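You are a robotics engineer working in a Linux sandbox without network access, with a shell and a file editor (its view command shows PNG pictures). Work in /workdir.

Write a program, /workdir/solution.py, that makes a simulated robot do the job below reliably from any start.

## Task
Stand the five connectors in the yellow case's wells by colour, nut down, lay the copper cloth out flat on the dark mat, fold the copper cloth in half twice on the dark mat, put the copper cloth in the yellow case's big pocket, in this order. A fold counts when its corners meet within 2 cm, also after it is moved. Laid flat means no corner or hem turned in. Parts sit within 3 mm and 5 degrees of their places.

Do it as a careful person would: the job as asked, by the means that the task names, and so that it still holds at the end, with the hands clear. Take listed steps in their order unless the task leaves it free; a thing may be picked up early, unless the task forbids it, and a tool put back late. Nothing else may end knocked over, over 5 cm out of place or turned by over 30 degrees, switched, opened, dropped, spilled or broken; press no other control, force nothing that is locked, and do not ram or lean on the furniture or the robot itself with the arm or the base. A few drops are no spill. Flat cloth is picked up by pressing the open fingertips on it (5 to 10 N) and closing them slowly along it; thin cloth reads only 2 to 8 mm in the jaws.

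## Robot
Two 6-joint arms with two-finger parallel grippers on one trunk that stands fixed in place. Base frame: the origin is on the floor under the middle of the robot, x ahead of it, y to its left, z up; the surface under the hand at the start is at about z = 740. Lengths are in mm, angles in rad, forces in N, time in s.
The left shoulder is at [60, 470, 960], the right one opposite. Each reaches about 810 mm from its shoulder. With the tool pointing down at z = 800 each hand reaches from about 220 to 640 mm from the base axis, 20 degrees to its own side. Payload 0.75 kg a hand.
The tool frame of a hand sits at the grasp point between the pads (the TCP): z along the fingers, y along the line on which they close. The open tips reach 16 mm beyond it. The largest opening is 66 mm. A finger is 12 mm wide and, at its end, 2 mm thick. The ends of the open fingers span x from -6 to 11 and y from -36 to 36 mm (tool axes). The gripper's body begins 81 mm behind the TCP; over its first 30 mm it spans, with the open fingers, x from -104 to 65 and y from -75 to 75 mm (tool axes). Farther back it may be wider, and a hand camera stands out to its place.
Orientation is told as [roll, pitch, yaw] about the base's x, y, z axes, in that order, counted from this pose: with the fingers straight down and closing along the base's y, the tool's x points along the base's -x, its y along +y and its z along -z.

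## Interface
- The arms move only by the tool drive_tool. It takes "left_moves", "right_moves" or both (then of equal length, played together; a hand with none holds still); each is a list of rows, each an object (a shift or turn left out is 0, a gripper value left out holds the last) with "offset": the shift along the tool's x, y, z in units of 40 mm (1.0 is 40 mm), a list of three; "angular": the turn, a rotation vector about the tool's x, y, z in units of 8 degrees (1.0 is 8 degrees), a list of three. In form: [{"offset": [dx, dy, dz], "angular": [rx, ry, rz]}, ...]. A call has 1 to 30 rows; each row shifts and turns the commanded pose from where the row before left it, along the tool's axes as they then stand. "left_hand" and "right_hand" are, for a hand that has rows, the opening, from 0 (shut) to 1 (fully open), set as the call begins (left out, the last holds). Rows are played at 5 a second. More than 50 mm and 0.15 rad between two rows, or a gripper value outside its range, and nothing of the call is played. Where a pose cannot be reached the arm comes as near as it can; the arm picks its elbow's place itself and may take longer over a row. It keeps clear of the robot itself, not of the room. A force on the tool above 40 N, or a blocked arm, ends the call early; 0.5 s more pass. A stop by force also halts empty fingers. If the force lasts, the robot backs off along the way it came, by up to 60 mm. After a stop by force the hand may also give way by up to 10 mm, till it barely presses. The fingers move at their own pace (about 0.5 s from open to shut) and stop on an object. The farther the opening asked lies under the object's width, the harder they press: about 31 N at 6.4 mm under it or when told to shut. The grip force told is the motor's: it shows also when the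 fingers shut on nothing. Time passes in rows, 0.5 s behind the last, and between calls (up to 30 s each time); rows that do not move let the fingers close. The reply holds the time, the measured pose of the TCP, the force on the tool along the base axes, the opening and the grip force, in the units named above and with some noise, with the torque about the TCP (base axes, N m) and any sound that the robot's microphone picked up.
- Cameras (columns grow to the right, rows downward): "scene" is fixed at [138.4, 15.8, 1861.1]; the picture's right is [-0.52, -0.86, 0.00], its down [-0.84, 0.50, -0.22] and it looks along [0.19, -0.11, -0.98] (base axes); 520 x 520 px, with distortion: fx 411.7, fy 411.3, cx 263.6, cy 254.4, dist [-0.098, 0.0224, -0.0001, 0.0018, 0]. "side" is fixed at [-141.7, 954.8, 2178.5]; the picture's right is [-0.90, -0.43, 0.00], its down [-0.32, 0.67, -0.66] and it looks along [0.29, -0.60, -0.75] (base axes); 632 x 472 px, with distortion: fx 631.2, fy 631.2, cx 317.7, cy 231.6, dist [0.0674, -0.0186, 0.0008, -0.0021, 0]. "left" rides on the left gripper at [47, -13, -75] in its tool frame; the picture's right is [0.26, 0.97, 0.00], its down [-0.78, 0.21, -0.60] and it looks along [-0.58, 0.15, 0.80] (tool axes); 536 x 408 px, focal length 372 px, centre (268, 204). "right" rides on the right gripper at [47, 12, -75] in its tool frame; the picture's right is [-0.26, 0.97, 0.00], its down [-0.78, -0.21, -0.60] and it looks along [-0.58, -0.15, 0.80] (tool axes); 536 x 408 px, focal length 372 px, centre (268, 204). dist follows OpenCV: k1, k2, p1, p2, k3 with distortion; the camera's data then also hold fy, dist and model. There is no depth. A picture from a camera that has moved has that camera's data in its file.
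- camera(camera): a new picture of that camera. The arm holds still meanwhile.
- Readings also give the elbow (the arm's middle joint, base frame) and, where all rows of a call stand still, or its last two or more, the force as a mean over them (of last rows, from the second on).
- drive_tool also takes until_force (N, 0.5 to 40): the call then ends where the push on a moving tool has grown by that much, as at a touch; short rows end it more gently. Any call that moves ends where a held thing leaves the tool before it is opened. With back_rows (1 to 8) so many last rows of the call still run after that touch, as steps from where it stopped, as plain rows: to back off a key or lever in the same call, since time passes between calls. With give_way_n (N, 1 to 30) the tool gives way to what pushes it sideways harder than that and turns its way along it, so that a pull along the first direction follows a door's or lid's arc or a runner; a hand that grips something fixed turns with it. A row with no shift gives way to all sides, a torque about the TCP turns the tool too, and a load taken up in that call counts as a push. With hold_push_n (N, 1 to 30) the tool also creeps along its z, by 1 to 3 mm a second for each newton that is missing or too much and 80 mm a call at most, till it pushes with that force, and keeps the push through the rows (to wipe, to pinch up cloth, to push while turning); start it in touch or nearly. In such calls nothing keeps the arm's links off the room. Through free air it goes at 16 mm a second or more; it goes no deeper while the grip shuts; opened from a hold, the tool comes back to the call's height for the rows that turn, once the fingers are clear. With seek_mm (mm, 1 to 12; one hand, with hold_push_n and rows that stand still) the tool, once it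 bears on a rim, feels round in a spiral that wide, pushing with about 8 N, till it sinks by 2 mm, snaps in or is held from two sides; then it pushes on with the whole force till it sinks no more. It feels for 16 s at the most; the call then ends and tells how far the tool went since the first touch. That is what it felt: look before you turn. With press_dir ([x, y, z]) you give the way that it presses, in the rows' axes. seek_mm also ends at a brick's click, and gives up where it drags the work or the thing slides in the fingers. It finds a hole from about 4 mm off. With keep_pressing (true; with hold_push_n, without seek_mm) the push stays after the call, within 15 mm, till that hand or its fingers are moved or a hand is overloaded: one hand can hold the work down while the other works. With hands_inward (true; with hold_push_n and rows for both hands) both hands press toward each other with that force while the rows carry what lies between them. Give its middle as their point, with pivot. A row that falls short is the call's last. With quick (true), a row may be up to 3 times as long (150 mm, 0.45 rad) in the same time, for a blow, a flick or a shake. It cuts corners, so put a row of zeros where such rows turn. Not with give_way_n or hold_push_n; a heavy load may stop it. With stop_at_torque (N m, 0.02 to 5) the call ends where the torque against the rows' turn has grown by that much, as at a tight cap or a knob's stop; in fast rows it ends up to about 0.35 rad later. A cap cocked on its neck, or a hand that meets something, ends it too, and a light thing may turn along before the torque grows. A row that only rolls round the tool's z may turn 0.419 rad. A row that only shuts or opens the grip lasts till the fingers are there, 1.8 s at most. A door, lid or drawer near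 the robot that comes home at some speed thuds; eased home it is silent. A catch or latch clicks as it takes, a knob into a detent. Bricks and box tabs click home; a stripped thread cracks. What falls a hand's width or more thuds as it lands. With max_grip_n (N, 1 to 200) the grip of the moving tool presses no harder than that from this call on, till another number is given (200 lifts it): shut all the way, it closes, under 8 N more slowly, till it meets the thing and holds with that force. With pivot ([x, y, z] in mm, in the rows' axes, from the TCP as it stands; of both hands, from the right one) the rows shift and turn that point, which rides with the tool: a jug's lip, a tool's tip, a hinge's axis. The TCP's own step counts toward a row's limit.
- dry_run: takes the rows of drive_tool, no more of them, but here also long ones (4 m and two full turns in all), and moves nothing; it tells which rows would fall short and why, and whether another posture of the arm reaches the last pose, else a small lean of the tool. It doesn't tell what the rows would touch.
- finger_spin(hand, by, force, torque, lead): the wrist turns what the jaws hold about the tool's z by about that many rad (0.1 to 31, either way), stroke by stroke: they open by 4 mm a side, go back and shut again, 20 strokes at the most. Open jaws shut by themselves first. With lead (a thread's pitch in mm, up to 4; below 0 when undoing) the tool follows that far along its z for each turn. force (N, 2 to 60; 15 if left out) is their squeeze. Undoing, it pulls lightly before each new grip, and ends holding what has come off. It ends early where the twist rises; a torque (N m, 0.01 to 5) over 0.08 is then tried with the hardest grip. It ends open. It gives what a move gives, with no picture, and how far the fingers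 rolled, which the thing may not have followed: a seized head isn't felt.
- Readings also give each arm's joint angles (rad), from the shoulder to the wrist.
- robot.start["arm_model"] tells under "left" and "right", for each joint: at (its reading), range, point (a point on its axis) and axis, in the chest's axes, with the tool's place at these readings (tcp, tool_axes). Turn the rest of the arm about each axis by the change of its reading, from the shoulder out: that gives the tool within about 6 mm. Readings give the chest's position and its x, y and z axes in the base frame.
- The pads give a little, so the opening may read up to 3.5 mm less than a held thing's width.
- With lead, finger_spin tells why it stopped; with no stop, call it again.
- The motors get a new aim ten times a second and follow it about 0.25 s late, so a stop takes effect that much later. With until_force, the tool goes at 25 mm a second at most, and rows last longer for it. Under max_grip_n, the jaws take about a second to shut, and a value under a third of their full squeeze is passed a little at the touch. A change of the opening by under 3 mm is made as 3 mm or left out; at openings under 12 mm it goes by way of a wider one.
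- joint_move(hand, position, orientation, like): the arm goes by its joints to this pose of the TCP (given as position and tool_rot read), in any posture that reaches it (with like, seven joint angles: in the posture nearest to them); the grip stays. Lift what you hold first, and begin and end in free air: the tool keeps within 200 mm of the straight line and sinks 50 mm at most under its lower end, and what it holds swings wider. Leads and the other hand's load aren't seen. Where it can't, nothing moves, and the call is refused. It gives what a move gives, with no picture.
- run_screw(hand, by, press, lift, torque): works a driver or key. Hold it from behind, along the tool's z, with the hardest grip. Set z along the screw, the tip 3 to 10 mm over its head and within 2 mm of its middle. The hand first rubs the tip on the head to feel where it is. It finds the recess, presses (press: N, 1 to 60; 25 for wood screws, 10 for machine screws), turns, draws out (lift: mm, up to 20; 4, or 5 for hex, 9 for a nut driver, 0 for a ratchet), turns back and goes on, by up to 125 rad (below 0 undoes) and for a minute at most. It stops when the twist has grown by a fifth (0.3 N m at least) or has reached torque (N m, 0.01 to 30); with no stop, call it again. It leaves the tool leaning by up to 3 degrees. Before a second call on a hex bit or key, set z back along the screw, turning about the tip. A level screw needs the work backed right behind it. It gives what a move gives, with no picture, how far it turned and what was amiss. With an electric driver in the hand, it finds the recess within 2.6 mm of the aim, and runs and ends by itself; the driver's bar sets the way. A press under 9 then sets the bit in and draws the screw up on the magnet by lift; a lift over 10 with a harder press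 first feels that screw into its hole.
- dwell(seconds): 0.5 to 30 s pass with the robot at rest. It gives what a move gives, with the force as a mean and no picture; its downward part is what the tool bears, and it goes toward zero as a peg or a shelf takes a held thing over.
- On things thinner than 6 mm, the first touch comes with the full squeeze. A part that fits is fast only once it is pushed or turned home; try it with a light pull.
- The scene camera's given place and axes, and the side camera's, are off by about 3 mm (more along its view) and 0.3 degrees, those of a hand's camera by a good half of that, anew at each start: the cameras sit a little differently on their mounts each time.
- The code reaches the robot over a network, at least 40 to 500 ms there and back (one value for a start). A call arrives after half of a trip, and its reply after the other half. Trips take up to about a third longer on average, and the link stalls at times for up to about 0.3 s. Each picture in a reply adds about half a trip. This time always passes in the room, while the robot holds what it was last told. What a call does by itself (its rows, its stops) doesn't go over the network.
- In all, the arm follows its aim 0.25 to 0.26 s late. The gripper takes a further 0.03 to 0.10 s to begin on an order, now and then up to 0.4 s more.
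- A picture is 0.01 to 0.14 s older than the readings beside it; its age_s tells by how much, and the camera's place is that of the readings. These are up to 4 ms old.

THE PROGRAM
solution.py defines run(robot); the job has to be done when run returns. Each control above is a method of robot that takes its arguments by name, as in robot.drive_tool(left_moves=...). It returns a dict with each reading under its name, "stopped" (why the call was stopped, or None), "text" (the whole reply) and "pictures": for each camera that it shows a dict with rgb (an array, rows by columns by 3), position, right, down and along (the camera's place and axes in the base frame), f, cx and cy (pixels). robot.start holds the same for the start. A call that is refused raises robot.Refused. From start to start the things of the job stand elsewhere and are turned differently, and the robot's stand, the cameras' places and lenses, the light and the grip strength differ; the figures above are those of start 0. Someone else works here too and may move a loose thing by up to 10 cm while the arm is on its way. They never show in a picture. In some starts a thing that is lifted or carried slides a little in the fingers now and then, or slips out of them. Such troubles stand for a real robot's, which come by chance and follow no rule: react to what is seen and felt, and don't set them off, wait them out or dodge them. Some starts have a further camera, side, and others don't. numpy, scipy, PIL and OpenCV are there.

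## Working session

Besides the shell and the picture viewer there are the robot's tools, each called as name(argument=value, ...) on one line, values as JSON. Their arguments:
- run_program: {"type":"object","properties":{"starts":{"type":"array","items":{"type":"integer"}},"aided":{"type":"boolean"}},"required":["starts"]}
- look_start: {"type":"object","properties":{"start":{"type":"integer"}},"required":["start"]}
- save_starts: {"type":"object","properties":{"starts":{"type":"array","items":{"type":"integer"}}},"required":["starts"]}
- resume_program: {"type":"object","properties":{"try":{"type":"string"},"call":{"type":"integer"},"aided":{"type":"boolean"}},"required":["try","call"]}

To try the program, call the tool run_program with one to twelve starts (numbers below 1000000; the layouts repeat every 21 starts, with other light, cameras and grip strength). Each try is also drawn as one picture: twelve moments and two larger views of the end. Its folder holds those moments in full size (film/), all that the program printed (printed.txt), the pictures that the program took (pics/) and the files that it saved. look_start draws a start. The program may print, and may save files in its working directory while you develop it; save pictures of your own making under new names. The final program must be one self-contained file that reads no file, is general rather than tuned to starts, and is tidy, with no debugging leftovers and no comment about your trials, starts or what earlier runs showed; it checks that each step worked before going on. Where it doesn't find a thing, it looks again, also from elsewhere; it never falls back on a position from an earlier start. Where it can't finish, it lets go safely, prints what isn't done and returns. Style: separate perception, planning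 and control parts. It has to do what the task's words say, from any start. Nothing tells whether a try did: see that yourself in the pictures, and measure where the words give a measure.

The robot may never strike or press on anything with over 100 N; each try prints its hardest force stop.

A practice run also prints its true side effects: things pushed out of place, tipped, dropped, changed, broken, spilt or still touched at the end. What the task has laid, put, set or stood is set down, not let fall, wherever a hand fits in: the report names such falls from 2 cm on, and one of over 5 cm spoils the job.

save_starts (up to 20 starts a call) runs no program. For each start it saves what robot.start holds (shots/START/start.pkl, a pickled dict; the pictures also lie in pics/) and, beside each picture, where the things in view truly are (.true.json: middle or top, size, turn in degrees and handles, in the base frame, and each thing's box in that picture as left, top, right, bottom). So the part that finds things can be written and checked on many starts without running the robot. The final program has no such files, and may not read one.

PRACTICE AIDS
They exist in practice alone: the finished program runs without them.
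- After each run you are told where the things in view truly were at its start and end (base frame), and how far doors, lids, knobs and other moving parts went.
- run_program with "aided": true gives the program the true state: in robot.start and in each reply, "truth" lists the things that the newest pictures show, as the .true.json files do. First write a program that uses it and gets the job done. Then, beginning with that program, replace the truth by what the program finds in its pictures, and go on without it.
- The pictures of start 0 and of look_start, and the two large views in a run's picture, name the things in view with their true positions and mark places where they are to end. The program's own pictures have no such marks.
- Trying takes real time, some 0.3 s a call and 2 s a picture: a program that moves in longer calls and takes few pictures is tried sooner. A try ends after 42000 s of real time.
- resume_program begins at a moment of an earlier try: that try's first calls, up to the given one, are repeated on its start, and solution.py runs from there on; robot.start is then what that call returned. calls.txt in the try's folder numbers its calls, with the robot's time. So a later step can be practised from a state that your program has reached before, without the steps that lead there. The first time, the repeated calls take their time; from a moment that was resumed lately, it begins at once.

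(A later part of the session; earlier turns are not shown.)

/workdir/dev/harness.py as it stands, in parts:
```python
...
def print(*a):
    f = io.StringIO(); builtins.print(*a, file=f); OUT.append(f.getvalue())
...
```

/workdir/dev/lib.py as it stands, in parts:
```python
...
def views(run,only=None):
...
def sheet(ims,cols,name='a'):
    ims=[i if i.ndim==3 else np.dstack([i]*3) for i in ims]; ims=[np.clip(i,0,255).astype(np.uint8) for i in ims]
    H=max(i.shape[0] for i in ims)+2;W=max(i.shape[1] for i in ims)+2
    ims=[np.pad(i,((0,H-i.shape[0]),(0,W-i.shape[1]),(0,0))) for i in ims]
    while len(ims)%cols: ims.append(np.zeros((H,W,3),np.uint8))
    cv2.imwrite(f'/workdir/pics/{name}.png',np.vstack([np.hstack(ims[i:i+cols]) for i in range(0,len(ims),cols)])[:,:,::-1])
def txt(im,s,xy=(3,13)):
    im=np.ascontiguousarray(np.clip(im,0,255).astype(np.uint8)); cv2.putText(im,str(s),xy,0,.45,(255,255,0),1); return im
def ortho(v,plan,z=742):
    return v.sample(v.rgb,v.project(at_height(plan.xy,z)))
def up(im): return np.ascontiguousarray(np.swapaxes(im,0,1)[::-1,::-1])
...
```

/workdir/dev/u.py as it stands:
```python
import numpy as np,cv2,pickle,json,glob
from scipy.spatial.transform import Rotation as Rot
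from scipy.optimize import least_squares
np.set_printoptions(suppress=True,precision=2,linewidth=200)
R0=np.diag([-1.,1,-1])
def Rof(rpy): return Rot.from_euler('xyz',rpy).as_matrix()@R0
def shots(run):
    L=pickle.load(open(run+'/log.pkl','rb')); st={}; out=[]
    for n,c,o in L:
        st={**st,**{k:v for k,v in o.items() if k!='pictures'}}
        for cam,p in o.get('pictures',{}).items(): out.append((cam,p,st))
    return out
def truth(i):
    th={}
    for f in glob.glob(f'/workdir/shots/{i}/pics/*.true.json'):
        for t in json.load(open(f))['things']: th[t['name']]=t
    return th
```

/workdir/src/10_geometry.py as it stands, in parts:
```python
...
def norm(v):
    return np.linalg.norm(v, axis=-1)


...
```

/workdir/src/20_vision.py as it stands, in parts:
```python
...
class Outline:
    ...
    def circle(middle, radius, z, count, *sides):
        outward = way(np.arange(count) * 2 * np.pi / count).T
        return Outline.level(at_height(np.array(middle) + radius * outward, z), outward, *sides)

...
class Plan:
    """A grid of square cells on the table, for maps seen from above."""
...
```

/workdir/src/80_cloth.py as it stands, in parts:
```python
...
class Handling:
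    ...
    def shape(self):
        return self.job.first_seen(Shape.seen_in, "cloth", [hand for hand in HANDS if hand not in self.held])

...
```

```bash
cd /workdir; cat src/40_planning.py src/50_control.py src/60_survey.py src/90_packing.py
```

```text
# ======================================================================================
# Planning
# ======================================================================================

def finger_room(p, gap, posts):
    """The least distance from the fingers, which widen upward, to posts [x, y, top, radius]."""
    x, y, z = moved(np.linalg.inv(frame_of(p)), posts[:, :3]).T
    rise = np.maximum(TIP - z, 0)
    beside = np.maximum(np.abs(x) - 10 - 0.3 * rise, 0)
    behind = np.maximum(np.abs(y) - gap / 2 - 3 - 0.22 * rise, np.maximum(gap / 2 - np.abs(y), -5))
    room = np.where(beside > 0, np.hypot(beside, np.maximum(behind, 0)), behind) - posts[:, 3]
    return np.min(room[z < TIP + 3], initial=100.0)


def roomiest(arm, poses, gap, posts, dislike):
    """Of the poses that the arm has, also higher up, the one that leaves the fingers most room; or None."""
    for p in sorted(poses, key=lambda p: dislike(p) - min(finger_room(p, gap, posts), 16)):
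        if arm.takes(p) and arm.joints_for(raised(p, 90)) is not None:
            return p
    return None


def standing_grip(arm, connector, foot, gap, posts):
    """The pose that takes a standing connector from above. Near the robot's plate it leans inward."""
    bearing, z = arm.bearing(foot), foot[2] + connector.grip_height
    poses = []
    for yaw in bearing + np.arange(-100, 101, 5) * DEG:
        lean = min(0.0, most_lean_ahead(at_height(foot, z - TIP), yaw) - 0.03) / max(np.cos(yaw), 0.1)
        poses += [pose(foot, z, yaw, lean * way(yaw))] * int(lean > -0.35)
    return roomiest(arm, poses, gap, posts, lambda p: 2 * abs(p[3] - bearing) + 20 * norm(p[4:]))


def lying_grip(arm, connector, where, gap, posts, leans):
    """The pose that takes a lying connector across its body, leaning toward its nut by one of the leans."""
    middle, nutward = connector.middle(where), unit(-where[:2, 2])
    bearing = arm.bearing(middle)
    poses = []
    for way_round, lean, roll, aside in itertools.product((1, -1), leans, (0, -0.2, 0.2), range(-6, 7, 2)):
        if way_round * lean > -0.5:
            yaw = bearing + wrap(heading(way_round * nutward) - bearing)
            z = middle[2] - connector.radius + 2.5 + FINGER_HALF * abs(np.sin(lean)) + gap / 2 * abs(roll)
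            poses.append(by_tips(pose(middle[:2] + aside * left_of(nutward), z, yaw, lean * nutward + roll * left_of(nutward))))

    def dislike(p):
        off = moved(np.linalg.inv(frame_of(p)), middle)
        return abs(p[3] - bearing) + 0.3 * abs(off[1]) + 20 * abs(p[4:] @ left_of(nutward)) + 3 * abs(p[4:] @ nutward)

    return roomiest(arm, poses, gap, posts, dislike)


def holding_poses(arm, held, where, height=0.0):
    """Poses that bring a held thing into that frame, turned any way about the vertical through it at that height."""
    pivot = frame(np.eye(3), moved(where, height * UP))
    return [pose_of(pivot @ twist(np.r_[yaw * UP, 0, 0, 0]) @ np.linalg.inv(pivot) @ where @ np.linalg.inv(held),
                    arm.bearing(pivot[:2, 3])) for yaw in np.arange(0, 360, 5) * DEG]


def low_path(start, end, posts):
    """A way for a connector's foot, round the posts if that lets it stay lower. Gives its turning point and height."""
    def height(via):
        points = np.vstack([np.linspace(start, via, 30), np.linspace(via, end, 30)])
        near = norm(posts[:, None, :2] - points).min(1) < posts[:, 3] + 28
        return max(CASE_RIM_Z, posts[near, 2].max(initial=0.0)) + 18

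    vias = [(start + end) / 2] + [end + (-50, dy) for dy in (0, -30, 30)] + [end + (55, dy) for dy in (0, -60, 60)]
    via = min(vias, key=lambda via: height(via) + 0.03 * (norm(via - start) + norm(end - via)))
    return via, height(via)


def pinch_pose(arm, tip, z, depth, tilt=0.0, liked_lean=0.0):
    """Fingers that close on the tip's outward line, depth mm inside it, the outer one lower by tilt.

    Both fingertips have to bear, so the hand may only lean across that line, on which it then
    sets their lower edges. Where that is not enough to reach, the line is turned.
    """
    xy = tip.xy - depth * tip.outward
    bearing = arm.bearing(xy)
    swing = wrap(heading(tip.outward) + np.pi / 2 - bearing, np.pi)
    for share in np.arange(1, -0.01, -0.05):
        yaw = bearing + share * swing
        closing = left_of(way(yaw)) * np.sign(left_of(way(yaw)) @ tip.outward)
        for lean in sorted(np.arange(-0.36, 0.76, 0.03), key=lambda lean: abs(lean - liked_lean)):
            edge = FINGER_HALF * np.clip(lean / 0.1, -1, 1)
            p = by_tips(pose(xy + edge * way(yaw), z + edge * np.sin(lean), yaw, lean * way(yaw) - tilt * closing))
            if arm.takes(p) and arm.joints_for(raised(p, 55)) is not None:
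                return p
    return None


def ridge_pose(arm, spot, z, liked_lean):
    """Fingers that close across the spot's outward line, and so raise a ridge along it."""
    return pinch_pose(arm, Tip(spot.xy, left_of(spot.outward)), z, 0.0, liked_lean=liked_lean)


def pinch_cost(arm, tip):
    """How awkward the tip is for this arm, in rad of leaning and turning."""
    p = pinch_pose(arm, tip, MAT_Z, 11)
    if p is None:
        return np.inf
    return norm(p[4:]) + 2 * abs(way(p[3]) @ tip.outward)


def share_out(arms, tips):
    """Gives two tips to the hands. Returns how awkward that is, and which hand takes which."""
    spots = dict(zip(HANDS, sorted(tips, key=lambda tip: -tip.xy[1])))
    across = unit(spots["left"].xy - spots["right"].xy)[1]
    return sum(pinch_cost(arms[hand], spots[hand]) for hand in HANDS) + 1 - across, spots


def turns_over(spots, shape):
    """Whether cloth that is lifted by these tips and drawn toward the robot lands on its other face."""
    return left_of(spots["left"].xy - spots["right"].xy) @ (shape.middle - spots["right"].xy) > 0


def best_edge(arms, pairs, shape):
    """Of pairs of neighbouring corners, the one to lay the cloth by. Turning it over undoes curls."""
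    def cost(pair):
        awkward, spots = share_out(arms, pair)
        return 10 * awkward + pair[0].flaw + pair[1].flaw - 10 * turns_over(spots, shape)

    return share_out(arms, min(pairs, key=cost))[1]


def best_tip(arm, shape):
    """The tip of a heap that looks most like a free corner; None if the arm reaches none."""
    costs = {tip: tip.flaw + 8 * pinch_cost(arm, tip) + 0.1 * tip.xy.sum() for tip in shape.tips()[:6]}
    return min((tip for tip in costs if np.isfinite(costs[tip])), key=costs.get, default=None)


MOST_DENT, MOST_CURL = 13.0, 19.0


def cloth_place(mat):
    """Where the middle of the flat cloth should be: on the mat, and in good reach of both hands."""
    return np.array([np.clip(432, mat[0] - 32, mat[0] + 25), mat[1] + 19])


def strip_place(mat):
    """Where the middle of the first fold should be: on the mat, and with room for both hands side by side."""
    return np.array([469.0, np.clip(-20, mat[1] - 34, mat[1] + 34)])


def hangs_over(shape, mat):
    """Whether the cloth reaches the bench's near edge, which runs just outside the mat."""
    return shape.points[:, 0].min() < mat[0] - MAT_HALF - 34


def is_square(shape):
    """Whether all of the cloth lies open, but for its corners."""
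    return shape.share > 0.94 and side_lengths(shape.frame()).min() > CLOTH_SIDE - 16


def lies_ready(shape, mat):
    """Whether the open cloth lies on the mat, straight and in reach."""
    corners = shape.frame()
    askew = heading(corners[1] + corners[2] - corners[0] - corners[3])
    return (np.abs(unplaced(mat, corners)).max() < MAT_HALF + 2 and abs(askew) < 10 * DEG
            and norm(shape.middle - cloth_place(mat)) < 35 and corners[:, 0].min() > 250)


def measures(shape, length, width, slack):
    """Whether the cloth fills a rectangle with these sides along x and y. Layers that miss each other lengthen them."""
    corners = shape.frame()
    filled = shape.share * CLOTH_SIDE ** 2 / cv2.contourArea(corners.astype(np.float32))
    excess = side_lengths(corners) - SEEN_WIDER - [length, width] * 2
    return filled > 0.88 and excess.min() > -32 and excess.max() < slack


def pocket_entry(case):
    """The middle of the pocket's wall on the mat's side, pointing into the pocket."""
    inward = way(case[2] - np.pi / 2)
    return Tip(placed(case, POCKET_MIDDLE) - CASE_HALF[1] * inward, inward)


def packet_place(case):
    """Where the near end of the second fold should lie: in reach, and nearly in line with the pocket."""
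    entry, y = pocket_entry(case).xy, -70.0
    return np.array([np.clip(entry[0] - CLOTH_SIDE / 4 - 0.35 * (y - entry[1]), 325, 390), y])


def beyond_pocket(shape, case):
    """How far the cloth reaches beyond the pocket's floor."""
    return (np.abs(unplaced(case, shape.points) - POCKET_MIDDLE) - POCKET_HALF).max()


# ======================================================================================
# Control: the robot's calls, in true poses
# ======================================================================================

OUT_OF_REACH = "out of reach"


class Rig:
    """Moves the hands and takes pictures, with the arms' errors taken out."""

    MAX_ROWS = 30

    def __init__(self, robot):
        self.robot = robot
        self.readings = {key: value for key, value in robot.start.items() if key != "pictures"}
        chest = np.array(self.readings["chest position"])
        self.arms = {hand: Arm(self.readings["arm_model"][hand], chest) for hand in HANDS}
        self.aims = {hand: self.read_frame(hand) for hand in HANDS}
        self.fixed_cameras = [camera for camera in ("scene", "side") if camera in robot.start.get("pictures", {})]
        self.tones = {}
        self.scene_twist = np.zeros(6)

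    def call(self, control, **arguments):
        reply = getattr(self.robot, control)(**arguments)
        self.readings.update({key: value for key, value in reply.items() if key != "pictures"})
        return reply

    def joints(self, hand):
        return np.array(self.readings[hand + "_joint angles"])[Arm.JOINTS]

    def read_frame(self, hand):
        rotation = Rotation.from_euler("xyz", self.readings[hand + "_tool_rot"]).as_matrix()
        return frame(rotation @ FINGERS_DOWN, self.readings[hand + "_position"])

    def tool(self, hand):
        return self.arms[hand].correction(self.joints(hand)) @ self.read_frame(hand)

    def pose(self, hand):
        tool = self.tool(hand)
        return pose_of(tool, self.arms[hand].bearing(tool[:3, 3]) - self.joints(hand)[5] * self.arms[hand].roll_sign)

    def lag(self, hand):
        """The twist from where the hand was told to be to where it is."""
        return twist_of(np.linalg.inv(self.aims[hand]) @ self.read_frame(hand))

    def gap(self, hand):
        return self.readings[hand + "_finger_gap"]

    def look(self, camera):
        view = View(self.call("camera", camera=camera)["pictures"][camera], self.tones.get(camera))
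        if camera in HANDS:
            view.joints, view.tool, view.gap = self.joints(camera), self.tool(camera), self.gap(camera)
            view.frame = self.arms[camera].true_camera(view.joints, view.read_frame)
        elif camera == "scene":
            view.frame = view.read_frame @ twist(self.scene_twist)
        return view

    def rows(self, hand, poses, start, longest=1.0):
        """Rows that lead from the read frame start through the true poses."""
        arm, q, rows = self.arms[hand], self.joints(hand), []
        for p in poses:
            solved = arm.joints_for(p, 0.0)
            q = q if solved is None else solved
            goal = np.linalg.inv(arm.correction(q)) @ frame_of(p)
            step = np.linalg.inv(start) @ goal
            shift, rotvec = step[:3, 3], rotvec_of(step[:3, :3])
            shift = shift * min(1.0, longest * 49 / max(norm(shift), 1e-9))
            rotvec = rotvec * min(1.0, longest * 0.148 / max(norm(rotvec), 1e-9))
            rows.append(np.r_[rotvec, shift])
            start = start @ twist(rows[-1])
        return rows

    @staticmethod
    def moves(rows):
        return {hand + "_moves": [{"offset": (s[3:] / 40).tolist(), "angular": (s[:3] / (8 * DEG)).tolist()}
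                                  for s in steps] for hand, steps in rows.items()}

    def drive(self, rows, gaps=None, **options):
        """Plays rows (hand: list of twists in the tool's axes). Gives why it stopped, or None."""
        count = len(next(iter(rows.values())))
        for first in range(0, count, self.MAX_ROWS):
            part = {hand: steps[first:first + self.MAX_ROWS] for hand, steps in rows.items()}
            arguments = self.moves(part)
            if first == 0:
                arguments.update({hand + "_hand": float(gap / FULL_GAP) for hand, gap in (gaps or {}).items()})
            reply = self.call("drive_tool", **arguments, **options)
            stopped = reply["stopped"] or (OUT_OF_REACH if OUT_OF_REACH in reply["text"] else None)
            for hand, steps in part.items():
                for step in steps:
                    self.aims[hand] = self.aims[hand] @ twist(step)
                if stopped or norm(self.lag(hand)[3:]) > 45:
                    self.aims[hand] = self.read_frame(hand)
                elif "hold_push_n" in options:
                    self.aims[hand] = self.aims[hand] @ frame(np.eye(3), self.lag(hand)[5] * UP)
            if stopped:
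                return stopped
        return None

    def glide(self, paths, pace=35.0, gaps=None, rest=0, heed=0.2, **options):
        """Leads the hands through their poses (hand: list of poses), pace mm a row.

        heed: the share of the joints' present lag that the way makes up for.
        """
        paths = {hand: [self.pose(hand), *path] for hand, path in paths.items()}
        legs = {hand: list(zip(path, path[1:])) for hand, path in paths.items()}
        poses = {hand: [] for hand in paths}
        for leg in zip(*legs.values()):
            count = max(max(norm(b[:3] - a[:3]) / pace, norm(b[3:] - a[3:]) / min(0.125, pace / 150))
                        for a, b in leg)
            count = max(1, int(np.ceil(count - 0.2)))
            for hand, (a, b) in zip(paths, leg):
                poses[hand] += [a + (b - a) * (k + 1) / count for k in range(count)]
        for hand in paths:
            self.aims[hand] = self.aims[hand] @ twist(heed * self.lag(hand))
        rows = {hand: self.rows(hand, poses[hand], self.aims[hand]) + [np.zeros(6)] * rest
                for hand in paths}
        return self.drive(rows, gaps, **options)

    def settle(self, goals, **options):
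        """A short step to the goals (hand: pose) that makes up for the joints' present lag."""
        stopped = self.glide({hand: [goal] for hand, goal in goals.items()}, pace=5, heed=0.75, **options)
        if stopped and stopped != OUT_OF_REACH:
            raise Setback("the way is blocked")

    def descend(self, goals, heights, offset=raised, **options):
        """Comes down on the goals step by step. The joints keep turning one way, so their lag is steady."""
        for height in heights:
            self.settle({hand: offset(goal, height) for hand, goal in goals.items()}, **options)

    def slide(self, hand, start, finish, push):
        """Moves the pressing hand from one pose to the other, and makes up for what friction holds back."""
        for _ in range(3):
            frames = [frame_of(p) for p in np.linspace(start, finish, int(norm(finish[:2] - start[:2]) / 10) + 2)]
            self.drive({hand: steps_through(frames)}, hold_push_n=push)
            start = np.r_[self.pose(hand)[:2], finish[2:]]
            if norm(finish[:2] - start[:2]) < 3:
                break

    def still(self, hands, count, gaps=None, **options):
        return self.drive({hand: [np.zeros(6)] * count for hand in hands}, gaps, **options)


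# ======================================================================================
# The job
# ======================================================================================

PARK = {"left": pose((170, 690), 1020, 0.6), "right": pose((170, -690), 1020, -0.6)}
OUTLOOK = {"left": pose((260, 220), 1120, -0.4), "right": pose((260, -300), 1120, 0.2)}

# Places from which the hands look at the landmarks: offset, height, yaw, lean (degrees).
SURVEY_VIEWS = {
    "right": [("case", (-170, 0), 1030, 0, (0, 0)), ("case", (-120, 0), 880, 0, (0, 0)),
              ("case", (-100, 60), 900, -55, (0, 0)), ("case", (-60, -20), 960, 10, (-22, 0)),
              ("case", (-110, -70), 900, 65, (0, 0)), ("mat", (-130, -200), 1000, 45, (0, 0)),
              ("mat", (-110, -60), 900, 130, (10, 15)), ("mat", (-60, -70), 940, 55, (12, 16)),
              ("mat", (60, -120), 890, -40, (20, 15))],
    "left": [("mat", (-160, 140), 1030, -40, (0, 0)), ("mat", (-100, 200), 900, 0, (0, 0)),
             ("mat", (60, 170), 870, 5, (22, -12)), ("mat", (-60, 50), 950, -80, (10, -20)),
             ("mat", (-120, -30), 890, -90, (12, -30)), ("mat", (-110, 130), 890, -140, (0, 0)),
             ("mat", (-130, 150), 880, 100, (0, 0))],
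}


class Job:
    """What all steps share: the robot, and where the mat and the case are."""

    def __init__(self, robot):
        self.rig = Rig(robot)
        self.mat = self.case = None
        self.touch = np.array([2.0, 2.0])

    def park(self, *hands):
        """Takes the hands up and out of the fixed cameras' way."""
        rig = self.rig
        paths = {}
        for hand in hands:
            now = rig.pose(hand)
            if norm(now[:3] - PARK[hand][:3]) > 40:
                clear = now if now[2] > 900 else rig.arms[hand].reaching(now[:2], 890, now[3], now[4:])
                paths[hand] = [clear, PARK[hand]]
        if paths and rig.glide(paths, pace=45):
            for hand in [*paths] * 2:
                rig.glide({hand: [PARK[hand]]}, pace=30)

    def overviews(self, free=HANDS):
        """Pictures of the bench from one place after another, with the free hands out of the way."""
        self.park(*free)
        for camera in self.rig.fixed_cameras:
            yield self.rig.look(camera)
        for hand in free:
            self.rig.glide({hand: [OUTLOOK[hand]]}, pace=45, rest=1)
            view = self.rig.look(hand)
            self.park(hand)
            yield view

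    def first_seen(self, find, what, free=HANDS):
        for view in self.overviews(free):
            found = find(view)
            if found is not None:
                return found
        raise Setback(f"the {what} is not to be seen")

    def find_landmarks(self):
        """Finds the mat and the case again, in case they have been moved."""
        scene = next(self.overviews())
        for name, place in (("mat", find_mat(scene)), ("case", find_case(scene))):
            if place is not None and norm(place[:2] - getattr(self, name)[:2]) > 4:
                setattr(self, name, place)

    def learn_tone(self, camera, view):
        """Takes a camera's colour cast from its first good view of the mat."""
        tone = None if camera in self.rig.tones else view.tone_on(self.mat)
        if tone:
            self.rig.tones[camera] = tone
            view.set_tone(tone)

    def survey(self):
        """Finds the mat and the case, and measures each arm's errors against them."""
        rig = self.rig
        self.mat = self.first_seen(find_mat, "mat")
        scene = rig.look("scene")
        self.learn_tone("scene", scene)
        self.case = self.first_seen(find_case, "case")
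        survey = Survey(rig.arms, self.mat, self.case)
        survey.add("scene", scene, 0.9 * DEG)
        for hand in HANDS:
            doubt = 9 * DEG
            for landmark, offset, z, yaw, lean in SURVEY_VIEWS[hand]:
                goal = pose(getattr(survey, landmark)[:2] + offset, z, yaw * DEG, np.array(lean) * DEG)
                if rig.arms[hand].joints_for(goal) is None:
                    continue
                rig.glide({hand: [goal]}, pace=45, rest=1)
                view = rig.look(hand)
                self.learn_tone(hand, view)
                if survey.add(hand, view, doubt):
                    survey.solve()
                    doubt = 2.7 * DEG
            self.park(hand)
        self.mat, self.case, rig.scene_twist = survey.mat, survey.case, survey.scene_twist


class Packing:
    """Looks at the cloth and takes the step that its state calls for, till it lies folded in the pocket."""

    MOST_STEPS = 24
    FOLD_SLACK = 13.0

    def __init__(self, job):
        self.job, self.spreading, self.folding = job, Spreading(job), Folding(job)
        self.history = []

    def last(self, *steps):
        return bool(self.history) and self.history[-1] in steps

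    def twice(self, step):
        return self.history[-2:] == [step] * 2

    def next_step(self, shape):
        """What to do with cloth of that shape; None if it is packed."""
        spreading, folding, half = self.spreading, self.folding, CLOTH_SIDE / 2
        if self.last(folding.stow) and beyond_pocket(shape, self.job.case) < 6:
            return None
        if self.last(folding.square_up, folding.stow) and measures(shape, half, half, self.FOLD_SLACK + 15):
            return folding.stow
        if self.last(folding.quarter, folding.square_up) and measures(shape, half, half, 35):
            if not self.twice(folding.square_up):
                return folding.square_up
        if self.last(folding.halve, folding.quarter) and measures(shape, half, CLOTH_SIDE, self.FOLD_SLACK):
            return folding.quarter
        if is_square(shape) and lies_ready(shape, self.job.mat):
            if not shape.dents(MOST_CURL if self.last(spreading.smooth) else MOST_DENT):
                return folding.halve
            if not self.last(spreading.smooth):
                return spreading.smooth
        if shape.share > 0.68:
            return spreading.lay_again
        stuck = self.twice(spreading.open_out) or self.last(folding.halve, folding.quarter, folding.square_up, folding.stow)
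        return spreading.fetch if stuck or not best_tip(self.job.rig.arms["left"], shape) else spreading.open_out

    def run(self):
        """Gives whether the folded cloth lies in the pocket."""
        for _ in range(self.MOST_STEPS):
            shape = self.spreading.shape()
            step = self.next_step(shape)
            if step is None:
                return True
            self.history.append(step)
            try:
                step(shape)
            except Setback:
                step.__self__.let_go()
        return False


def do_job(job):
    """Gives what is not done."""
    job.survey()
    undone = [f"the {name} connector is not in its well" for name in Seating(job).run()]
    job.find_landmarks()
    if not Packing(job).run():
        undone.append("the cloth does not lie folded twice in the pocket")
    return undone


def run(robot):
    job = Job(robot)
    try:
        undone = do_job(job)
    except (Setback, robot.Refused) as trouble:
        undone = [f"the job was broken off: {trouble}"]
        job.rig.still(HANDS, 2, gaps=dict.fromkeys(HANDS, FULL_GAP))
    job.park(*HANDS)
    print("Not done: " + "; ".join(undone) if undone else "Done.")
```

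```bash
cd /workdir; cat dev/build.py dev/harness.py dev/c7.py dev/e40.py dev/e43.py dev/e44.py dev/lib.py dev/t61.py dev/t54.py
```

```text
import sys,glob,pickle,base64,zlib
# build.py a.py,b.py [run call]...
src=''.join(open(f).read() for f in sorted(glob.glob('/workdir/src/*.py')))
if len(sys.argv)>1:
    st={}
    for run,c in zip(sys.argv[2::2],sys.argv[3::2]):
        st[run,int(c)]=base64.b64encode(zlib.compress(pickle.load(open(f'/workdir/runs/{run}/log.pkl','rb'))['check'][int(c)])).decode()
    src+=open('/workdir/dev/harness.py').read()+f'\nSTATES={st!r}\n'+''.join(open(f).read() for f in sys.argv[1].split(','))
compile(src,'solution.py','exec')
open('/workdir/solution.py','w').write(src)


# ---- development harness
import pickle, base64, zlib, traceback
np.set_printoptions(suppress=True, precision=2, linewidth=200)
import builtins, io
OUT = []
def print(*a):
    f = io.StringIO(); builtins.print(*a, file=f); OUT.append(f.getvalue())
VIEWS = []; NCALL = [0]; CHECK = {}
_call, _look = Rig.call, Rig.look
def call(self, control, **a):
    r = _call(self, control, **a); NCALL[0] += 1
    if r.get("stopped"): print("  [%d] stopped:" % NCALL[0], r["stopped"])
    odd = [l for l in r.get("text", "").split("\n") if l != "taken" and not any(l.startswith(k) for k in ("clock", "left_", "right_", "chest", "left joints allow", "right joints allow"))]
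    if odd: print("  [%d] text:" % NCALL[0], odd)
    snapshot(); return r
def look(self, camera):
    v = _look(self, camera)
    VIEWS.append(dict(call=NCALL[0], camera=camera, frame=v.frame, tool=v.tool, joints=v.joints, tone=v.tone, gap=getattr(v, 'gap', None), truth=self.readings.get("truth"),
                      poses={h: self.pose(h) for h in HANDS}, gaps={h: self.gap(h) for h in HANDS}))
    return v
Rig.call, Rig.look = call, look
JOB = [None]; FROM = [None]
def snapshot():
    j = JOB[0]
    if j is None: return
    r = j.rig
    CHECK[NCALL[0]] = pickle.dumps(dict(job={k: v for k, v in j.__dict__.items() if isinstance(v, (np.ndarray, int, float, str, bool, tuple, type(None)))},
        rig={k: v for k, v in r.__dict__.items() if k not in ("robot", "arms", "aims")}, errors={h: r.arms[h].errors for h in HANDS}))
def cloth_truth(j):
    for t in j.rig.readings.get("truth") or []:
        if t["name"] == "copper cloth": return t
def tell(j, tag=""):
    t = cloth_truth(j)
    print("[%d] %s" % (NCALL[0], tag), "t=%.0f" % j.rig.readings["clock"], "gaps", j.rig.gap("left"), j.rig.gap("right"),
          t and (np.array(t["own_corners"]).astype(int).tolist(), t["lies_open"], t["top_z"]))
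class _Start:
    def __init__(s, r): s.start = r
def run(robot):
    if STATES:
        sts = [(k, pickle.loads(zlib.decompress(base64.b64decode(v)))) for k, v in STATES.items()]
        key, st = min(sts, key=lambda s: abs(s[1]["rig"]["readings"]["clock"] - robot.start["clock"]) + 50 * np.abs(np.subtract(s[1]["rig"]["readings"]["left_joint angles"], robot.start["left_joint angles"])).sum())
        STATE_CALL = key[1]; FROM[0] = key; print("resumed", key, st["rig"]["readings"]["clock"], robot.start["clock"])
        job = Job(_Start(st["rig"]["readings"])); job.rig.robot = robot; job.rig.fixed_cameras = ['scene']
        job.__dict__.update(st["job"]); job.rig.__dict__.update(st["rig"]); NCALL[0] = STATE_CALL
        for h in HANDS: job.rig.arms[h].errors = st["errors"][h]
    else:
        job = Job(robot)
    JOB[0] = job
    try:
        experiment(job)
    except Exception:
        builtins.print('EXCEPTION')
        print("".join(l for l in traceback.format_exc().splitlines(True) if "^^" not in l and "~~" not in l)[-600:])
    finally:
        pickle.dump(dict(views=VIEWS, check=CHECK), open("log.pkl", "wb"))
        open("log.txt", "w").write("".join(OUT))

def I(a): return str(np.rint(a).astype(int).tolist()).replace(' ','')
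def F1(a): return str(np.round(np.asarray(a,float),1).tolist()).replace(' ','')
def _fmt(a):
    if isinstance(a,Tip): return 'Tip(%s,%d,f%.0f)'%(I(a.xy),heading(a.outward)/DEG,a.flaw)
    if isinstance(a,Connector): return a.name
    if isinstance(a,dict): return '{'+' '.join(k[0]+':'+_fmt(v) for k,v in a.items())+'}'
    if isinstance(a,(Shape,list)) or callable(a): return ''
    if isinstance(a,np.ndarray): return I(a)
    return '%.2f'%a if isinstance(a,float) else str(a)
SUM=[]; LIMIT=[1e9]
class TimeUp(Exception): pass
def _wrap(cls,name,after=None,short=None,before=None):
    f=getattr(cls,name)
    def g(self,*a,**k):
        if short:
            if self.rig.readings['clock']>LIMIT[0]: raise TimeUp
            print('[%d] %s t=%d'%(NCALL[0],name.upper(),self.rig.readings['clock']),*[_fmt(x) for x in a]); SUM.append(short+(a[0].name[0] if a and isinstance(a[0],Connector) else ''))
        if before: before(self,*a,**k)
        try: r=f(self,*a,**k)
        except Setback as e:
            if short and not hasattr(e,'told'): print('   [%d] SETBACK'%NCALL[0],e); SUM.append('!'); e.told=1
            raise
        if after: after(self,r,*a,**k)
        return r
    g.__name__=name
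    setattr(cls,name,g)
def corners_now(job):
    t=cloth_truth(job)
    return np.array(t['own_corners'],float) if t else None
def meet(c,strip):
    D=norm(c[:,None]-c[None]); return np.sort(D,1)[:,1].max() if strip else D.max()
def _shape(self,shape):
    t=cloth_truth(self.job); F=shape.frame()
    c=np.array(t['own_corners']) if t else np.zeros((4,3))
    print('[%d] SHAPE %.3f/%s'%(NCALL[0],shape.share,t and t['lies_open']),'true',I(c))
    last=[s for s in ['x']+SUM if s[0] in 'DSLBFWGx'][-1]
    if shape.share>.68 or last[0] in 'FW': print('      frame',I(F),I(side_lengths(F)),[_fmt(d) for d in shape.dents(8)])
    SUM.append('%d'%(100*t['lies_open']) if t else '?')
    if last[0] in 'FW' and t:
        m=meet(c,t['lies_open']>.4); print('      MEET %.0f'%m,'beyond %.0f'%beyond_pocket(shape,self.job.case) if last=='W' else ''); SUM.append('(%.0f)'%m)
def _touch(self,r,poses,gap,push):
    print('   [%d] touch %d'%(NCALL[0],gap),*['%s miss%s at%s yaw %.0f lean %.0f'%(h[0],I((self.rig.pose(h)-p)[:3]),I(self.tips(h)[:2]),p[3]/DEG,norm(p[4:])/DEG) for h,p in poses.items()])
def _shut(self,r,hands,push,*a,**k):
    c=''
    if isinstance(self,Folding):
        for h in hands: self.rig.look(h); c=corners_now(self.job)
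    print('   [%d] gaps'%NCALL[0],[self.rig.gap(h) for h in hands],'at',[I(self.tips(h)-(0,0,744))+I(self.rig.pose(h)[4:]/DEG) for h in hands],'' if c is None or len(c)==0 else I(c))
def _take(self,r,*a,**k): print('   took',_fmt(r))
def _loc(self,r,spots,poses): print('   located',*['%s%s rise %.0f'%(h[0],I(r[h].xy-spots[h].xy),r[h].rise) for h in r])
def _hems(self,r,hems,*a,**k): c=corners_now(self.job); print('   [%d] hems'%NCALL[0],*[h[0]+I(r[h].xy-hems[h].xy) for h in r],'' if c is None else I(c))
def _prerel(self,poses,*a,**k):
    if isinstance(self,Folding):
        self.rig.look('left' if 'left' in poses else 'scene'); c=corners_now(self.job); print('   [%d] low'%NCALL[0],[I(self.tips(h)-(0,0,744)) for h in poses],'' if c is None else I(c))
_slide=Rig.slide
def slide(self,hand,start,finish,push):
    a=self.pose(hand)-start; _slide(self,hand,start,finish,push); print('   [%d] slid'%NCALL[0],hand[0],I(finish[:2]),'miss',I(a[:3]),I((self.pose(hand)-finish)[:3]))
Rig.slide=slide
_wrap(Handling,'locate',_loc); _wrap(Folding,'find_hems',_hems); _wrap(Handling,'release',before=_prerel)
_wrap(Handling,'shape',_shape); _wrap(Handling,'touch_down',_touch); _wrap(Handling,'shut',_shut); _wrap(Handling,'take',_take)
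for n,s in (('open_out','O'),('lay_again','A'),('draw_out','D'),('lay_triangle','S'),('lay_by_edge','L'),('smooth','B'),('fetch','G')): _wrap(Spreading,n,short=s)
for n,s in (('halve','F1'),('quarter','F2'),('square_up','FQ'),('stow','W')): _wrap(Folding,n,short=s)

def true_conn(job,c):
    for t in job.rig.readings.get('truth') or []:
        if t['name'].startswith(c.name): return t
def _round(self,r): print('   [%d] loose'%NCALL[0],{k:(I(w[:3,3]),'up' if w[2,2]>.9 else int(heading(-w[:2,2])/DEG),round(float(s),2)) for k,(w,s) in self.loose.items()},'seated',sorted(self.seated))
def _picked(self,r,c,gap,plan): p=self.rig.pose('right'); print('   [%d] picked'%NCALL[0],I(p[:3]),I(p[3:]/DEG),'gap',self.rig.gap('right'),'held',F1(self.held[:3,3]))
def _aim(self,r,c): print('   [%d] aim held'%NCALL[0],F1(self.held[:3,3]),I(self.held[:2,2]/DEG),'case',F1(self.job.case[:2]),'depth %.0f'%self.depth())
def _line(self,r,c,yaw): print('   [%d] mouth'%NCALL[0],F1((self.rig.pose('right')-r)[:3]),'yaw',int(yaw/DEG))
def _press(self,r): print('   [%d] pressed depth %.1f'%(NCALL[0],self.depth())); SUM.extend(['p']*(not r))
def _carried(self,r,c,goal): print('   [%d] carried, low %.0f'%(NCALL[0],self.lowest(c,self.rig.pose('right'))))
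def _seat(self,r,c): t=true_conn(self.job,c); print('   truth',t and (t['centre'],t.get('foot_top_z')),'well',I(self.well(c)))
_wrap(Seating,'look_round',_round); _wrap(Seating,'pick_up',_picked); _wrap(Seating,'aim',_aim); _wrap(Seating,'line_up',_line); _wrap(Seating,'press_home',_press); _wrap(Seating,'carry',_carried)
_wrap(Seating,'seat',_seat,short='s'); _wrap(Seating,'stand_up',short='u'); _wrap(Seating,'set_down',short='d')
_lies=lies_at
def lies_at(view,hem,z):
    r=_lies(view,hem,z); c=corners_now(JOB[0]); print('   [%d] lifted'%NCALL[0],I(moved(view.tool,TIP*UP)-(0,0,744)),'TOP ONLY' if r else 'lower held','' if c is None else I(c)); SUM.extend(['t']*int(r)); return r
_carry=Handling.carry
def carry(self,stations,**k):
    _carry(self,stations,**k)
    if isinstance(self,Folding) and k.get('rest')==3:
        self.rig.look('scene'); c=corners_now(self.job); print('   [%d] hanging'%NCALL[0],[I(self.tips(h)-(0,0,744)) for h in stations[0]],'' if c is None else I(c))
Handling.carry=carry

_carry2=Handling.carry
def carry(self,stations,**k):
    if isinstance(self,Folding) and SUM[-1] in('FQ','W') and len(stations)>3:
        n=3 if SUM[-1]=='FQ' else len(stations)-2
        _carry2(self,stations[:n],**k); self.rig.look('scene'); c=corners_now(self.job); print('   [%d] towing'%NCALL[0],I(self.tips('right')-(0,0,744)),'' if c is None else I(c)); _carry2(self,stations[n:],**k)
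    else: _carry2(self,stations,**k)
def experiment(job):
    LIMIT[0]=1000
    try:
        job.survey(); print('mat',job.mat,'case',job.case)
        SUM.append('LEFT%s t%d|'%(Seating(job).run(),job.rig.readings['clock'])); job.find_landmarks()
        SUM.append('END%d'%Packing(job).run())
    except TimeUp: SUM.append('TIME')
    finally: builtins.print(*SUM,'t%d'%job.rig.readings['clock'])
def closeups(self,shape):
    last=[s for s in ['x']+SUM if s[0] in 'DSLBFWGx'][-1]
    if last not in('F2','FQ','W') or SUM[-3]=='!' or not .2<shape.share<.33: return
    F=shape.frame(); h='right' if last=='W' else 'left'; arm=self.arms[h]; d=way(-np.pi/4); z=828 if last=='W' else 812
    try:
        for xy,zz,yaw,lean in [(F[3]-8*d,z,-np.pi/4,-.22*d),(F[3]-50*d,z+25*(last=='W'),-np.pi/4,(0,0))]+[((F[2]+F[3])/2+(0,-8),z+20,-np.pi/2 if h=='left' else -1.3,(0,.2))]*(last=='FQ'):
            self.move([{h:arm.reaching(xy,zz,yaw,lean)}],pace=45,rest=1,gaps={h:FULL_GAP}); self.rig.look(h)
        print('   [%d] closeup'%NCALL[0])
    except Setback as e: print('closeup',e)
_wrap(Handling,'shape',closeups)
def bite(b):
    g=48 if b>30 else 40
    return [Pinch(g,b-g/2,6,6.5,.33),Pinch(60,18,7,6.5,.33)]
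def experiment(job):
    LIMIT[0]=600
    rng=np.random.default_rng(zlib.crc32(str([job.rig.readings[h+'_wrist_force'] for h in HANDS]).encode()))
    a,b=rng.choice([26,33]),rng.choice([17,24])
    Folding.TOW_PINCHES,Folding.STOW_PINCHES=bite(a),bite(b)
    SUM.append('b%d/%d:'%(a,b))
    try:
        job.survey(); print('mat',job.mat,'case',job.case)
        while True:
            P=Packing(job); SUM.append('END%d t%d|'%(P.run(),job.rig.readings['clock']))
            if job.rig.readings['clock']>480: break
            try: P.spreading.fetch(Shape.seen_in(next(job.overviews())))
            except Setback: P.spreading.let_go()
    except TimeUp: SUM.append('TIME')
    finally: builtins.print(*SUM,'t%d'%job.rig.readings['clock'])
ORDER=[None]
class Folded(Exception): pass
def _order(self,shape):
    c=corners_now(self.job); m=c.mean(0)
    ORDER[0]=[int(np.argmax((c[:,:2]-m[:2])@d)) for d in ((-1,-1),(1,-1),(1,1),(-1,1))]; print('   order',ORDER[0])
_wrap(Folding,'halve',before=_order)
_next=Packing.next_step
def next_step(self,shape):
    if self.last(self.folding.quarter) and measures(shape,160,160,45): raise Folded
    return _next(self,shape)
Packing.next_step=next_step
class Lab:
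    def __init__(s,P): s.f=P.folding; s.job=P.job; s.rig=P.job.rig; s.arms=s.rig.arms; s.pocket=False
    def shape(s): s.sh=Shape.seen_in(next(s.job.overviews())); s.F=s.sh.frame(); s.c=corners_now(s.job)[ORDER[0]]
    def note(s,tag,close=True):
        s.shape(); c=s.c
        print('[%d] NOTE %-6s'%(NCALL[0],tag),*[I(c[k]-c[0]) for k in (1,2,3)],'bottom',I(c[0]),'xy %.0f 3d %.0f'%(meet(c[:,:2],0),meet(c,0)),'frame',I(s.F),I(side_lengths(s.F)),'t%d'%s.rig.readings['clock'])
        SUM.append('%s(%.0f/%.0f)'%(tag,meet(c[:,:2],0),meet(c,0)))
        if close:
            h='right' if s.pocket else 'left'; d=way(-np.pi/4)
            s.f.move([{h:s.arms[h].reaching(s.F[3]-45*d,853 if s.pocket else 815,-np.pi/4,(0,0))}],pace=45,rest=1,gaps={h:FULL_GAP}); s.rig.look(h); print('   [%d] closeup'%NCALL[0])
            if not s.pocket: s.job.park(h)
    def jog(s,hand,edge,depth,gap=60):
        f=s.f; edge=f.find_hems({hand:edge})[hand]
        a,b=(f.ridge_poses({hand:edge.inside(k)}) for k in (-17,depth-6))
        f.move([{hand:backed(a[hand],36)}],pace=20); s.rig.descend(a,[25,18],backed); f.touch_down(a,gap,3)
        s.rig.slide(hand,a[hand],b[hand],3); s.rig.look(hand); c=corners_now(s.job)[ORDER[0]]
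        print('   [%d] pushed'%NCALL[0],*[I(c[k]-c[0]) for k in (1,2,3)],'bottom',I(c[0]),'edge',I(edge.xy),'tips',I(f.tips(hand)))
        p=s.rig.pose(hand)+np.r_[10*edge.outward,5,0,0,0]; f.move([{hand:p},{hand:raised(p,40)}],pace=15)
    def side(s,k,run):
        a,b=s.F[k],s.F[(k+1)%4]; u=unit(b-a); return Tip(a+run*u if run>0 else b+run*u,-left_of(u))
    def jend(s,depth=22): s.jog('left',s.side(2,-52),depth); s.note('Je')
    def jfar(s,depth=22): s.jog('left',s.side(1,-45),depth); s.note('Jf')
    def drag(s,xy,d,push=3):
        hand='right' if s.pocket else 'left'; f=s.f; arm=s.arms[hand]
        a=arm.reaching(xy,f.floor(hand,xy)+6,arm.bearing(xy)); b=a+np.r_[d,0,0,0,0]
        f.hover({hand:raised(a,45)}); s.rig.descend({hand:a},[30,20],gaps={hand:8}); f.touch_down({hand:a},8,push)
        a=np.r_[s.rig.pose(hand)[:2],a[2:]]; b=a+np.r_[d,0,0,0,0]
        s.rig.slide(hand,a,b,push); s.rig.look(hand); c=corners_now(s.job)[ORDER[0]]
        print('   [%d] dragged'%NCALL[0],*[I(c[k]-c[0]) for k in (1,2,3)],'bottom',I(c[0]),'from',I(xy),'by',I(d),'went',I(s.rig.pose(hand)[:2]-a[:2]))
        f.move([f.lift_off([hand],12),f.lift_off([hand],45)],pace=15)
    def dtop(s):
        c=s.c; d=(c[:3,:2].min(0)+c[:3,:2].max(0))/2-c[3,:2]; d=unit(d)*np.clip(1.2*norm(d),7,28)
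        s.drag(c[3,:2]+(24,-24),d); s.note('Dt')
    def dfar(s):
        c=s.c; dx=np.clip(1.2*(c[:2,0].mean()-c[2:,0].mean()),-34,34)
        s.drag(s.F[2]+(-17,-30),np.array([dx,0.])); s.note('Df')
    def dnear(s):
        c=s.c; dy=np.clip(1.2*(c[:2,0].mean()-c[2:,0].mean()),-30,30)
        s.drag(s.F[0]+(45,50),np.array([0.,dy])); s.note('Dn')
    def press(s):
        f=s.f
        for run in (45,-45):
            e=f.find_hems({'right':s.side(0,run)})['right']; a=f.ridge_poses({'right':e.inside(8)}); a={'right':raised(a['right'],6)}
            s.rig.descend(a,[30,20],backed); f.touch_down(a,60,8); f.move([f.lift_off(['right'],40)],pace=20)
        s.note('P')
def experiment(job):
    LIMIT[0]=520
    group='ABC'[zlib.crc32(str([job.rig.readings[h+'_wrist_force'] for h in HANDS]).encode())%3]; SUM.append(group+':')
    try:
        job.survey(); print('mat',job.mat,'case',job.case)
        P=Packing(job)
        try: P.run()
        except Folded: pass
        LIMIT[0]=1e9; L=Lab(P); L.note('')
        plan={'A':[L.jend,L.jfar,L.dtop,L.press],'B':[L.dfar,L.dtop,L.jend,L.dnear],'C':[L.press,L.jfar,L.jend,L.dtop]}[group]
        def stow(): P.folding.stow(L.sh); L.pocket=True; L.note('')
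        for step in plan+[stow,L.dtop,L.dtop]:
            if job.rig.readings['clock']>600: break
            try: step()
            except Setback as e: print('SETBACK',e); SUM.append('!'); P.folding.let_go(); L.shape()
    except TimeUp: SUM.append('TIME')
    finally: builtins.print(*SUM,'t%d'%job.rig.readings['clock'])
import glob,json,pickle,time,sys,os
exec(''.join(open(f).read() for f in sorted(glob.glob('/workdir/src/*.py'))))
from u import truth
np.set_printoptions(suppress=True,precision=2,linewidth=200)
def views(run,only=None):
    run='/workdir/runs/'+run; V=pickle.load(open(run+'/log.pkl','rb'))['views']
    fs=[f for f in sorted(glob.glob(run+'/pics/*.png'),key=lambda f:int(os.path.basename(f).split('_')[0])) if not os.path.basename(f).startswith('000')][-len(V):]
    out=[]
    for f,d in zip(fs,V):
        assert d['camera'] in f,(f,d['camera'])
        if only and not only(d): continue
        p=json.load(open(f[:-4]+'.json')); p['rgb']=cv2.imread(f)[:,:,::-1]; v=View(p,d['tone']); v.frame=d['frame']; v.tool=d['tool']; v.joints=d['joints']; v.gap=d['gap']; v.info=d; v.file=f; v.call=d['call']; v.camera=d['camera']; out.append(v)
    return out
def state(run,call):
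    return pickle.loads(pickle.load(open('/workdir/runs/'+run+'/log.pkl','rb'))['check'][call])
def sheet(ims,cols,name='a'):
    ims=[i if i.ndim==3 else np.dstack([i]*3) for i in ims]; ims=[np.clip(i,0,255).astype(np.uint8) for i in ims]
    H=max(i.shape[0] for i in ims)+2;W=max(i.shape[1] for i in ims)+2
    ims=[np.pad(i,((0,H-i.shape[0]),(0,W-i.shape[1]),(0,0))) for i in ims]
    while len(ims)%cols: ims.append(np.zeros((H,W,3),np.uint8))
    cv2.imwrite(f'/workdir/pics/{name}.png',np.vstack([np.hstack(ims[i:i+cols]) for i in range(0,len(ims),cols)])[:,:,::-1])
def txt(im,s,xy=(3,13)):
    im=np.ascontiguousarray(np.clip(im,0,255).astype(np.uint8)); cv2.putText(im,str(s),xy,0,.45,(255,255,0),1); return im
def ortho(v,plan,z=742):
    return v.sample(v.rgb,v.project(at_height(plan.xy,z)))
def up(im): return np.ascontiguousarray(np.swapaxes(im,0,1)[::-1,::-1])
PAL=np.array([(70,80,100),(150,110,60),(230,200,0),(255,0,0),(255,130,0),(0,60,255),(0,200,0),(255,160,170),(255,255,255),(0,0,0),(90,0,90)],np.uint8)
def crop(im,px,r,s=1):
    o=cv2.getRectSubPix(np.clip(im,0,255).astype(np.uint8),(2*r,2*r),tuple(float(a) for a in px)); return cv2.resize(o,None,fx=s,fy=s,interpolation=cv2.INTER_NEAREST)
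def overlay(v,o,r=75,s=3,centre=None):
    px=v.project(o.points); c=np.rint(px.mean(0) if centre is None else centre); im=crop(v.rgb*1.4,c-.5,r,s); ok=o.agreeing(v)
    for p,k in zip(px,ok): cv2.circle(im,tuple(np.rint((p-c+r+.5)*s-.5).astype(int)),1,(0,255,255) if k else (255,0,255),-1)
    return im
from lib import *
import re
# dataset of packet close-ups -> /workdir/dev/close.pkl
def C(m):
    r=re.findall(r'\[\[[-\d,\[\]]*\]\]',m); return np.array(json.loads(r[-1])) if r else None
D=[]
for run in sorted(sum([glob.glob(f'/workdir/runs/{b}_*') for b in sys.argv[1].split(',')],[])):
    L=[l for l in open(run+'/log.txt') if 'text:' not in l]; name=run.split('/')[-1]; want={}
    for l in L:
        if ' SHAPE ' in l: last=l
        if ' HALVE ' in l:
            c=C(last); m=c.mean(0); o=[int(np.argmax((c[:,:2]-m[:2])@d)) for d in ((-1,-1),(1,-1),(1,1),(-1,1))]
        if 'frame [[' in l: F=np.array(json.loads(re.findall(r'frame (\[\[.*?\]\])',l)[0]),float)
        if re.search(r'\] (QUARTER|SQUARE_UP|STOW)',l): stage={'QU':'F2','SQ':'FQ','ST':'W'}[l.split()[1][:2]]
        if ' NOTE ' in l and not l.split()[2].startswith('['): stage=stage.split('+')[0]+'+'+l.split()[2]
        if '] closeup' in l:
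            n=int(re.findall(r'\[(\d+)\]',l)[0])
            if name.startswith('060'): ns={'b':n-2*(stage=='FQ'),'a':n-2-2*(stage=='FQ')}
            else: ns={'b':n}
            for k,n in ns.items(): want[n]=(k,stage,F,o)
    for v in views(name,lambda d:d['call'] in want):
        k,stage,F,o=want[v.call]; t=[t for t in v.info['truth'] if t['name']=='copper cloth']
        if not t: continue
        D.append(dict(run=name,call=v.call,kind=k,stage=stage,F=F,c=np.array(t[0]['own_corners'],float)[o]))
pickle.dump(D,open('close.pkl','wb')); print(len(D))
from lib import *
# close-ups with true corners: t54.py cols run:call ...
ims=[]
for a in sys.argv[2:]:
    r,cs=a.split(':'); cs=[int(c) for c in cs.split(',')]
    r=r if '_' in r else sorted(glob.glob('/workdir/runs/*_start'+r))[-1].split('/')[-1]
    for v in views(r,lambda d:d['call'] in cs):
        t=[t for t in v.info['truth'] if t['name']=='copper cloth'][0]; c=np.array(t['own_corners'],float); px=v.project(c)
        ctr=np.rint(px.mean(0))+(0,-25); s=1.5; R=125
        g=np.clip(v.rgb*(150/np.percentile(v.rgb[...,0],90)),0,255)
        im=cv2.resize(crop(g,ctr-.5,R,1),None,fx=s,fy=s,interpolation=cv2.INTER_CUBIC)
        for p,z in zip(px,c[:,2]):
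            q=tuple(np.rint((p-ctr+R+.5)*s-.5).astype(int)); cv2.circle(im,q,2,(0,255,255),-1); cv2.putText(im,'%d'%(z-743),(q[0]+4,q[1]+4),0,.35,(0,255,0),1)
        ims.append(txt(im,'%s %s%d  %d'%(r.split('start')[1],v.camera[0],v.call,norm(c[:,None]-c[None]).max())))
sheet(ims,int(sys.argv[1]))
```

```bash
cd /workdir/dev; cat > t62.py <<'E'
from lib import *
D=pickle.load(open('close.pkl','rb'))
sel=[d for d in D if d['kind']=='b' and d['stage'].split('+')[0] in sys.argv[1].split(',')]
print(len(sel))
a,b=int(sys.argv[2]),int(sys.argv[3]); ims=[]
for d in sel[a:b]:
    v=views(d['run'],lambda q:q['call']==d['call'])[0]
    F=d['F'][3]; plan=Plan(F+(-20,-95),F+(95,20),0.45)
    g=ortho(v,plan,748).astype(np.float32)
    l=np.log(g.mean(-1)+5); hp=ndimage.gaussian_filter(l,1.0)-ndimage.gaussian_filter(l,8)
    im=np.clip(g*(130/np.percentile(g[...,0],80))*np.exp(2.5*hp)[...,None],0,255).astype(np.uint8); im=np.ascontiguousarray(im)
    im=up(im); H,W=im.shape[:2]
    for k,c in enumerate(d['c']):
        e=v.eye; xy=e[:2]+(c[:2]-e[:2])*(e[2]-748)/(e[2]-c[2])
        q=(int(W-(xy[1]-(F[1]-95))/.45),int(H-(xy[0]-(F[0]-20))/.45)); cv2.circle(im,q,2,[(0,0,255),(0,255,255),(0,255,0),(255,0,255)][k],-1)
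    c=d['c']; ims.append(txt(im,'%s %s %d/%d'%(d['run'].split('start')[1],d['stage'],norm(c[:,None,:2]-c[None,:,:2]).max(),norm(c[:,None]-c[None]).max())))
sheet(ims,5)
E
python3 t62.py F2 0 20
```

```text
67
```

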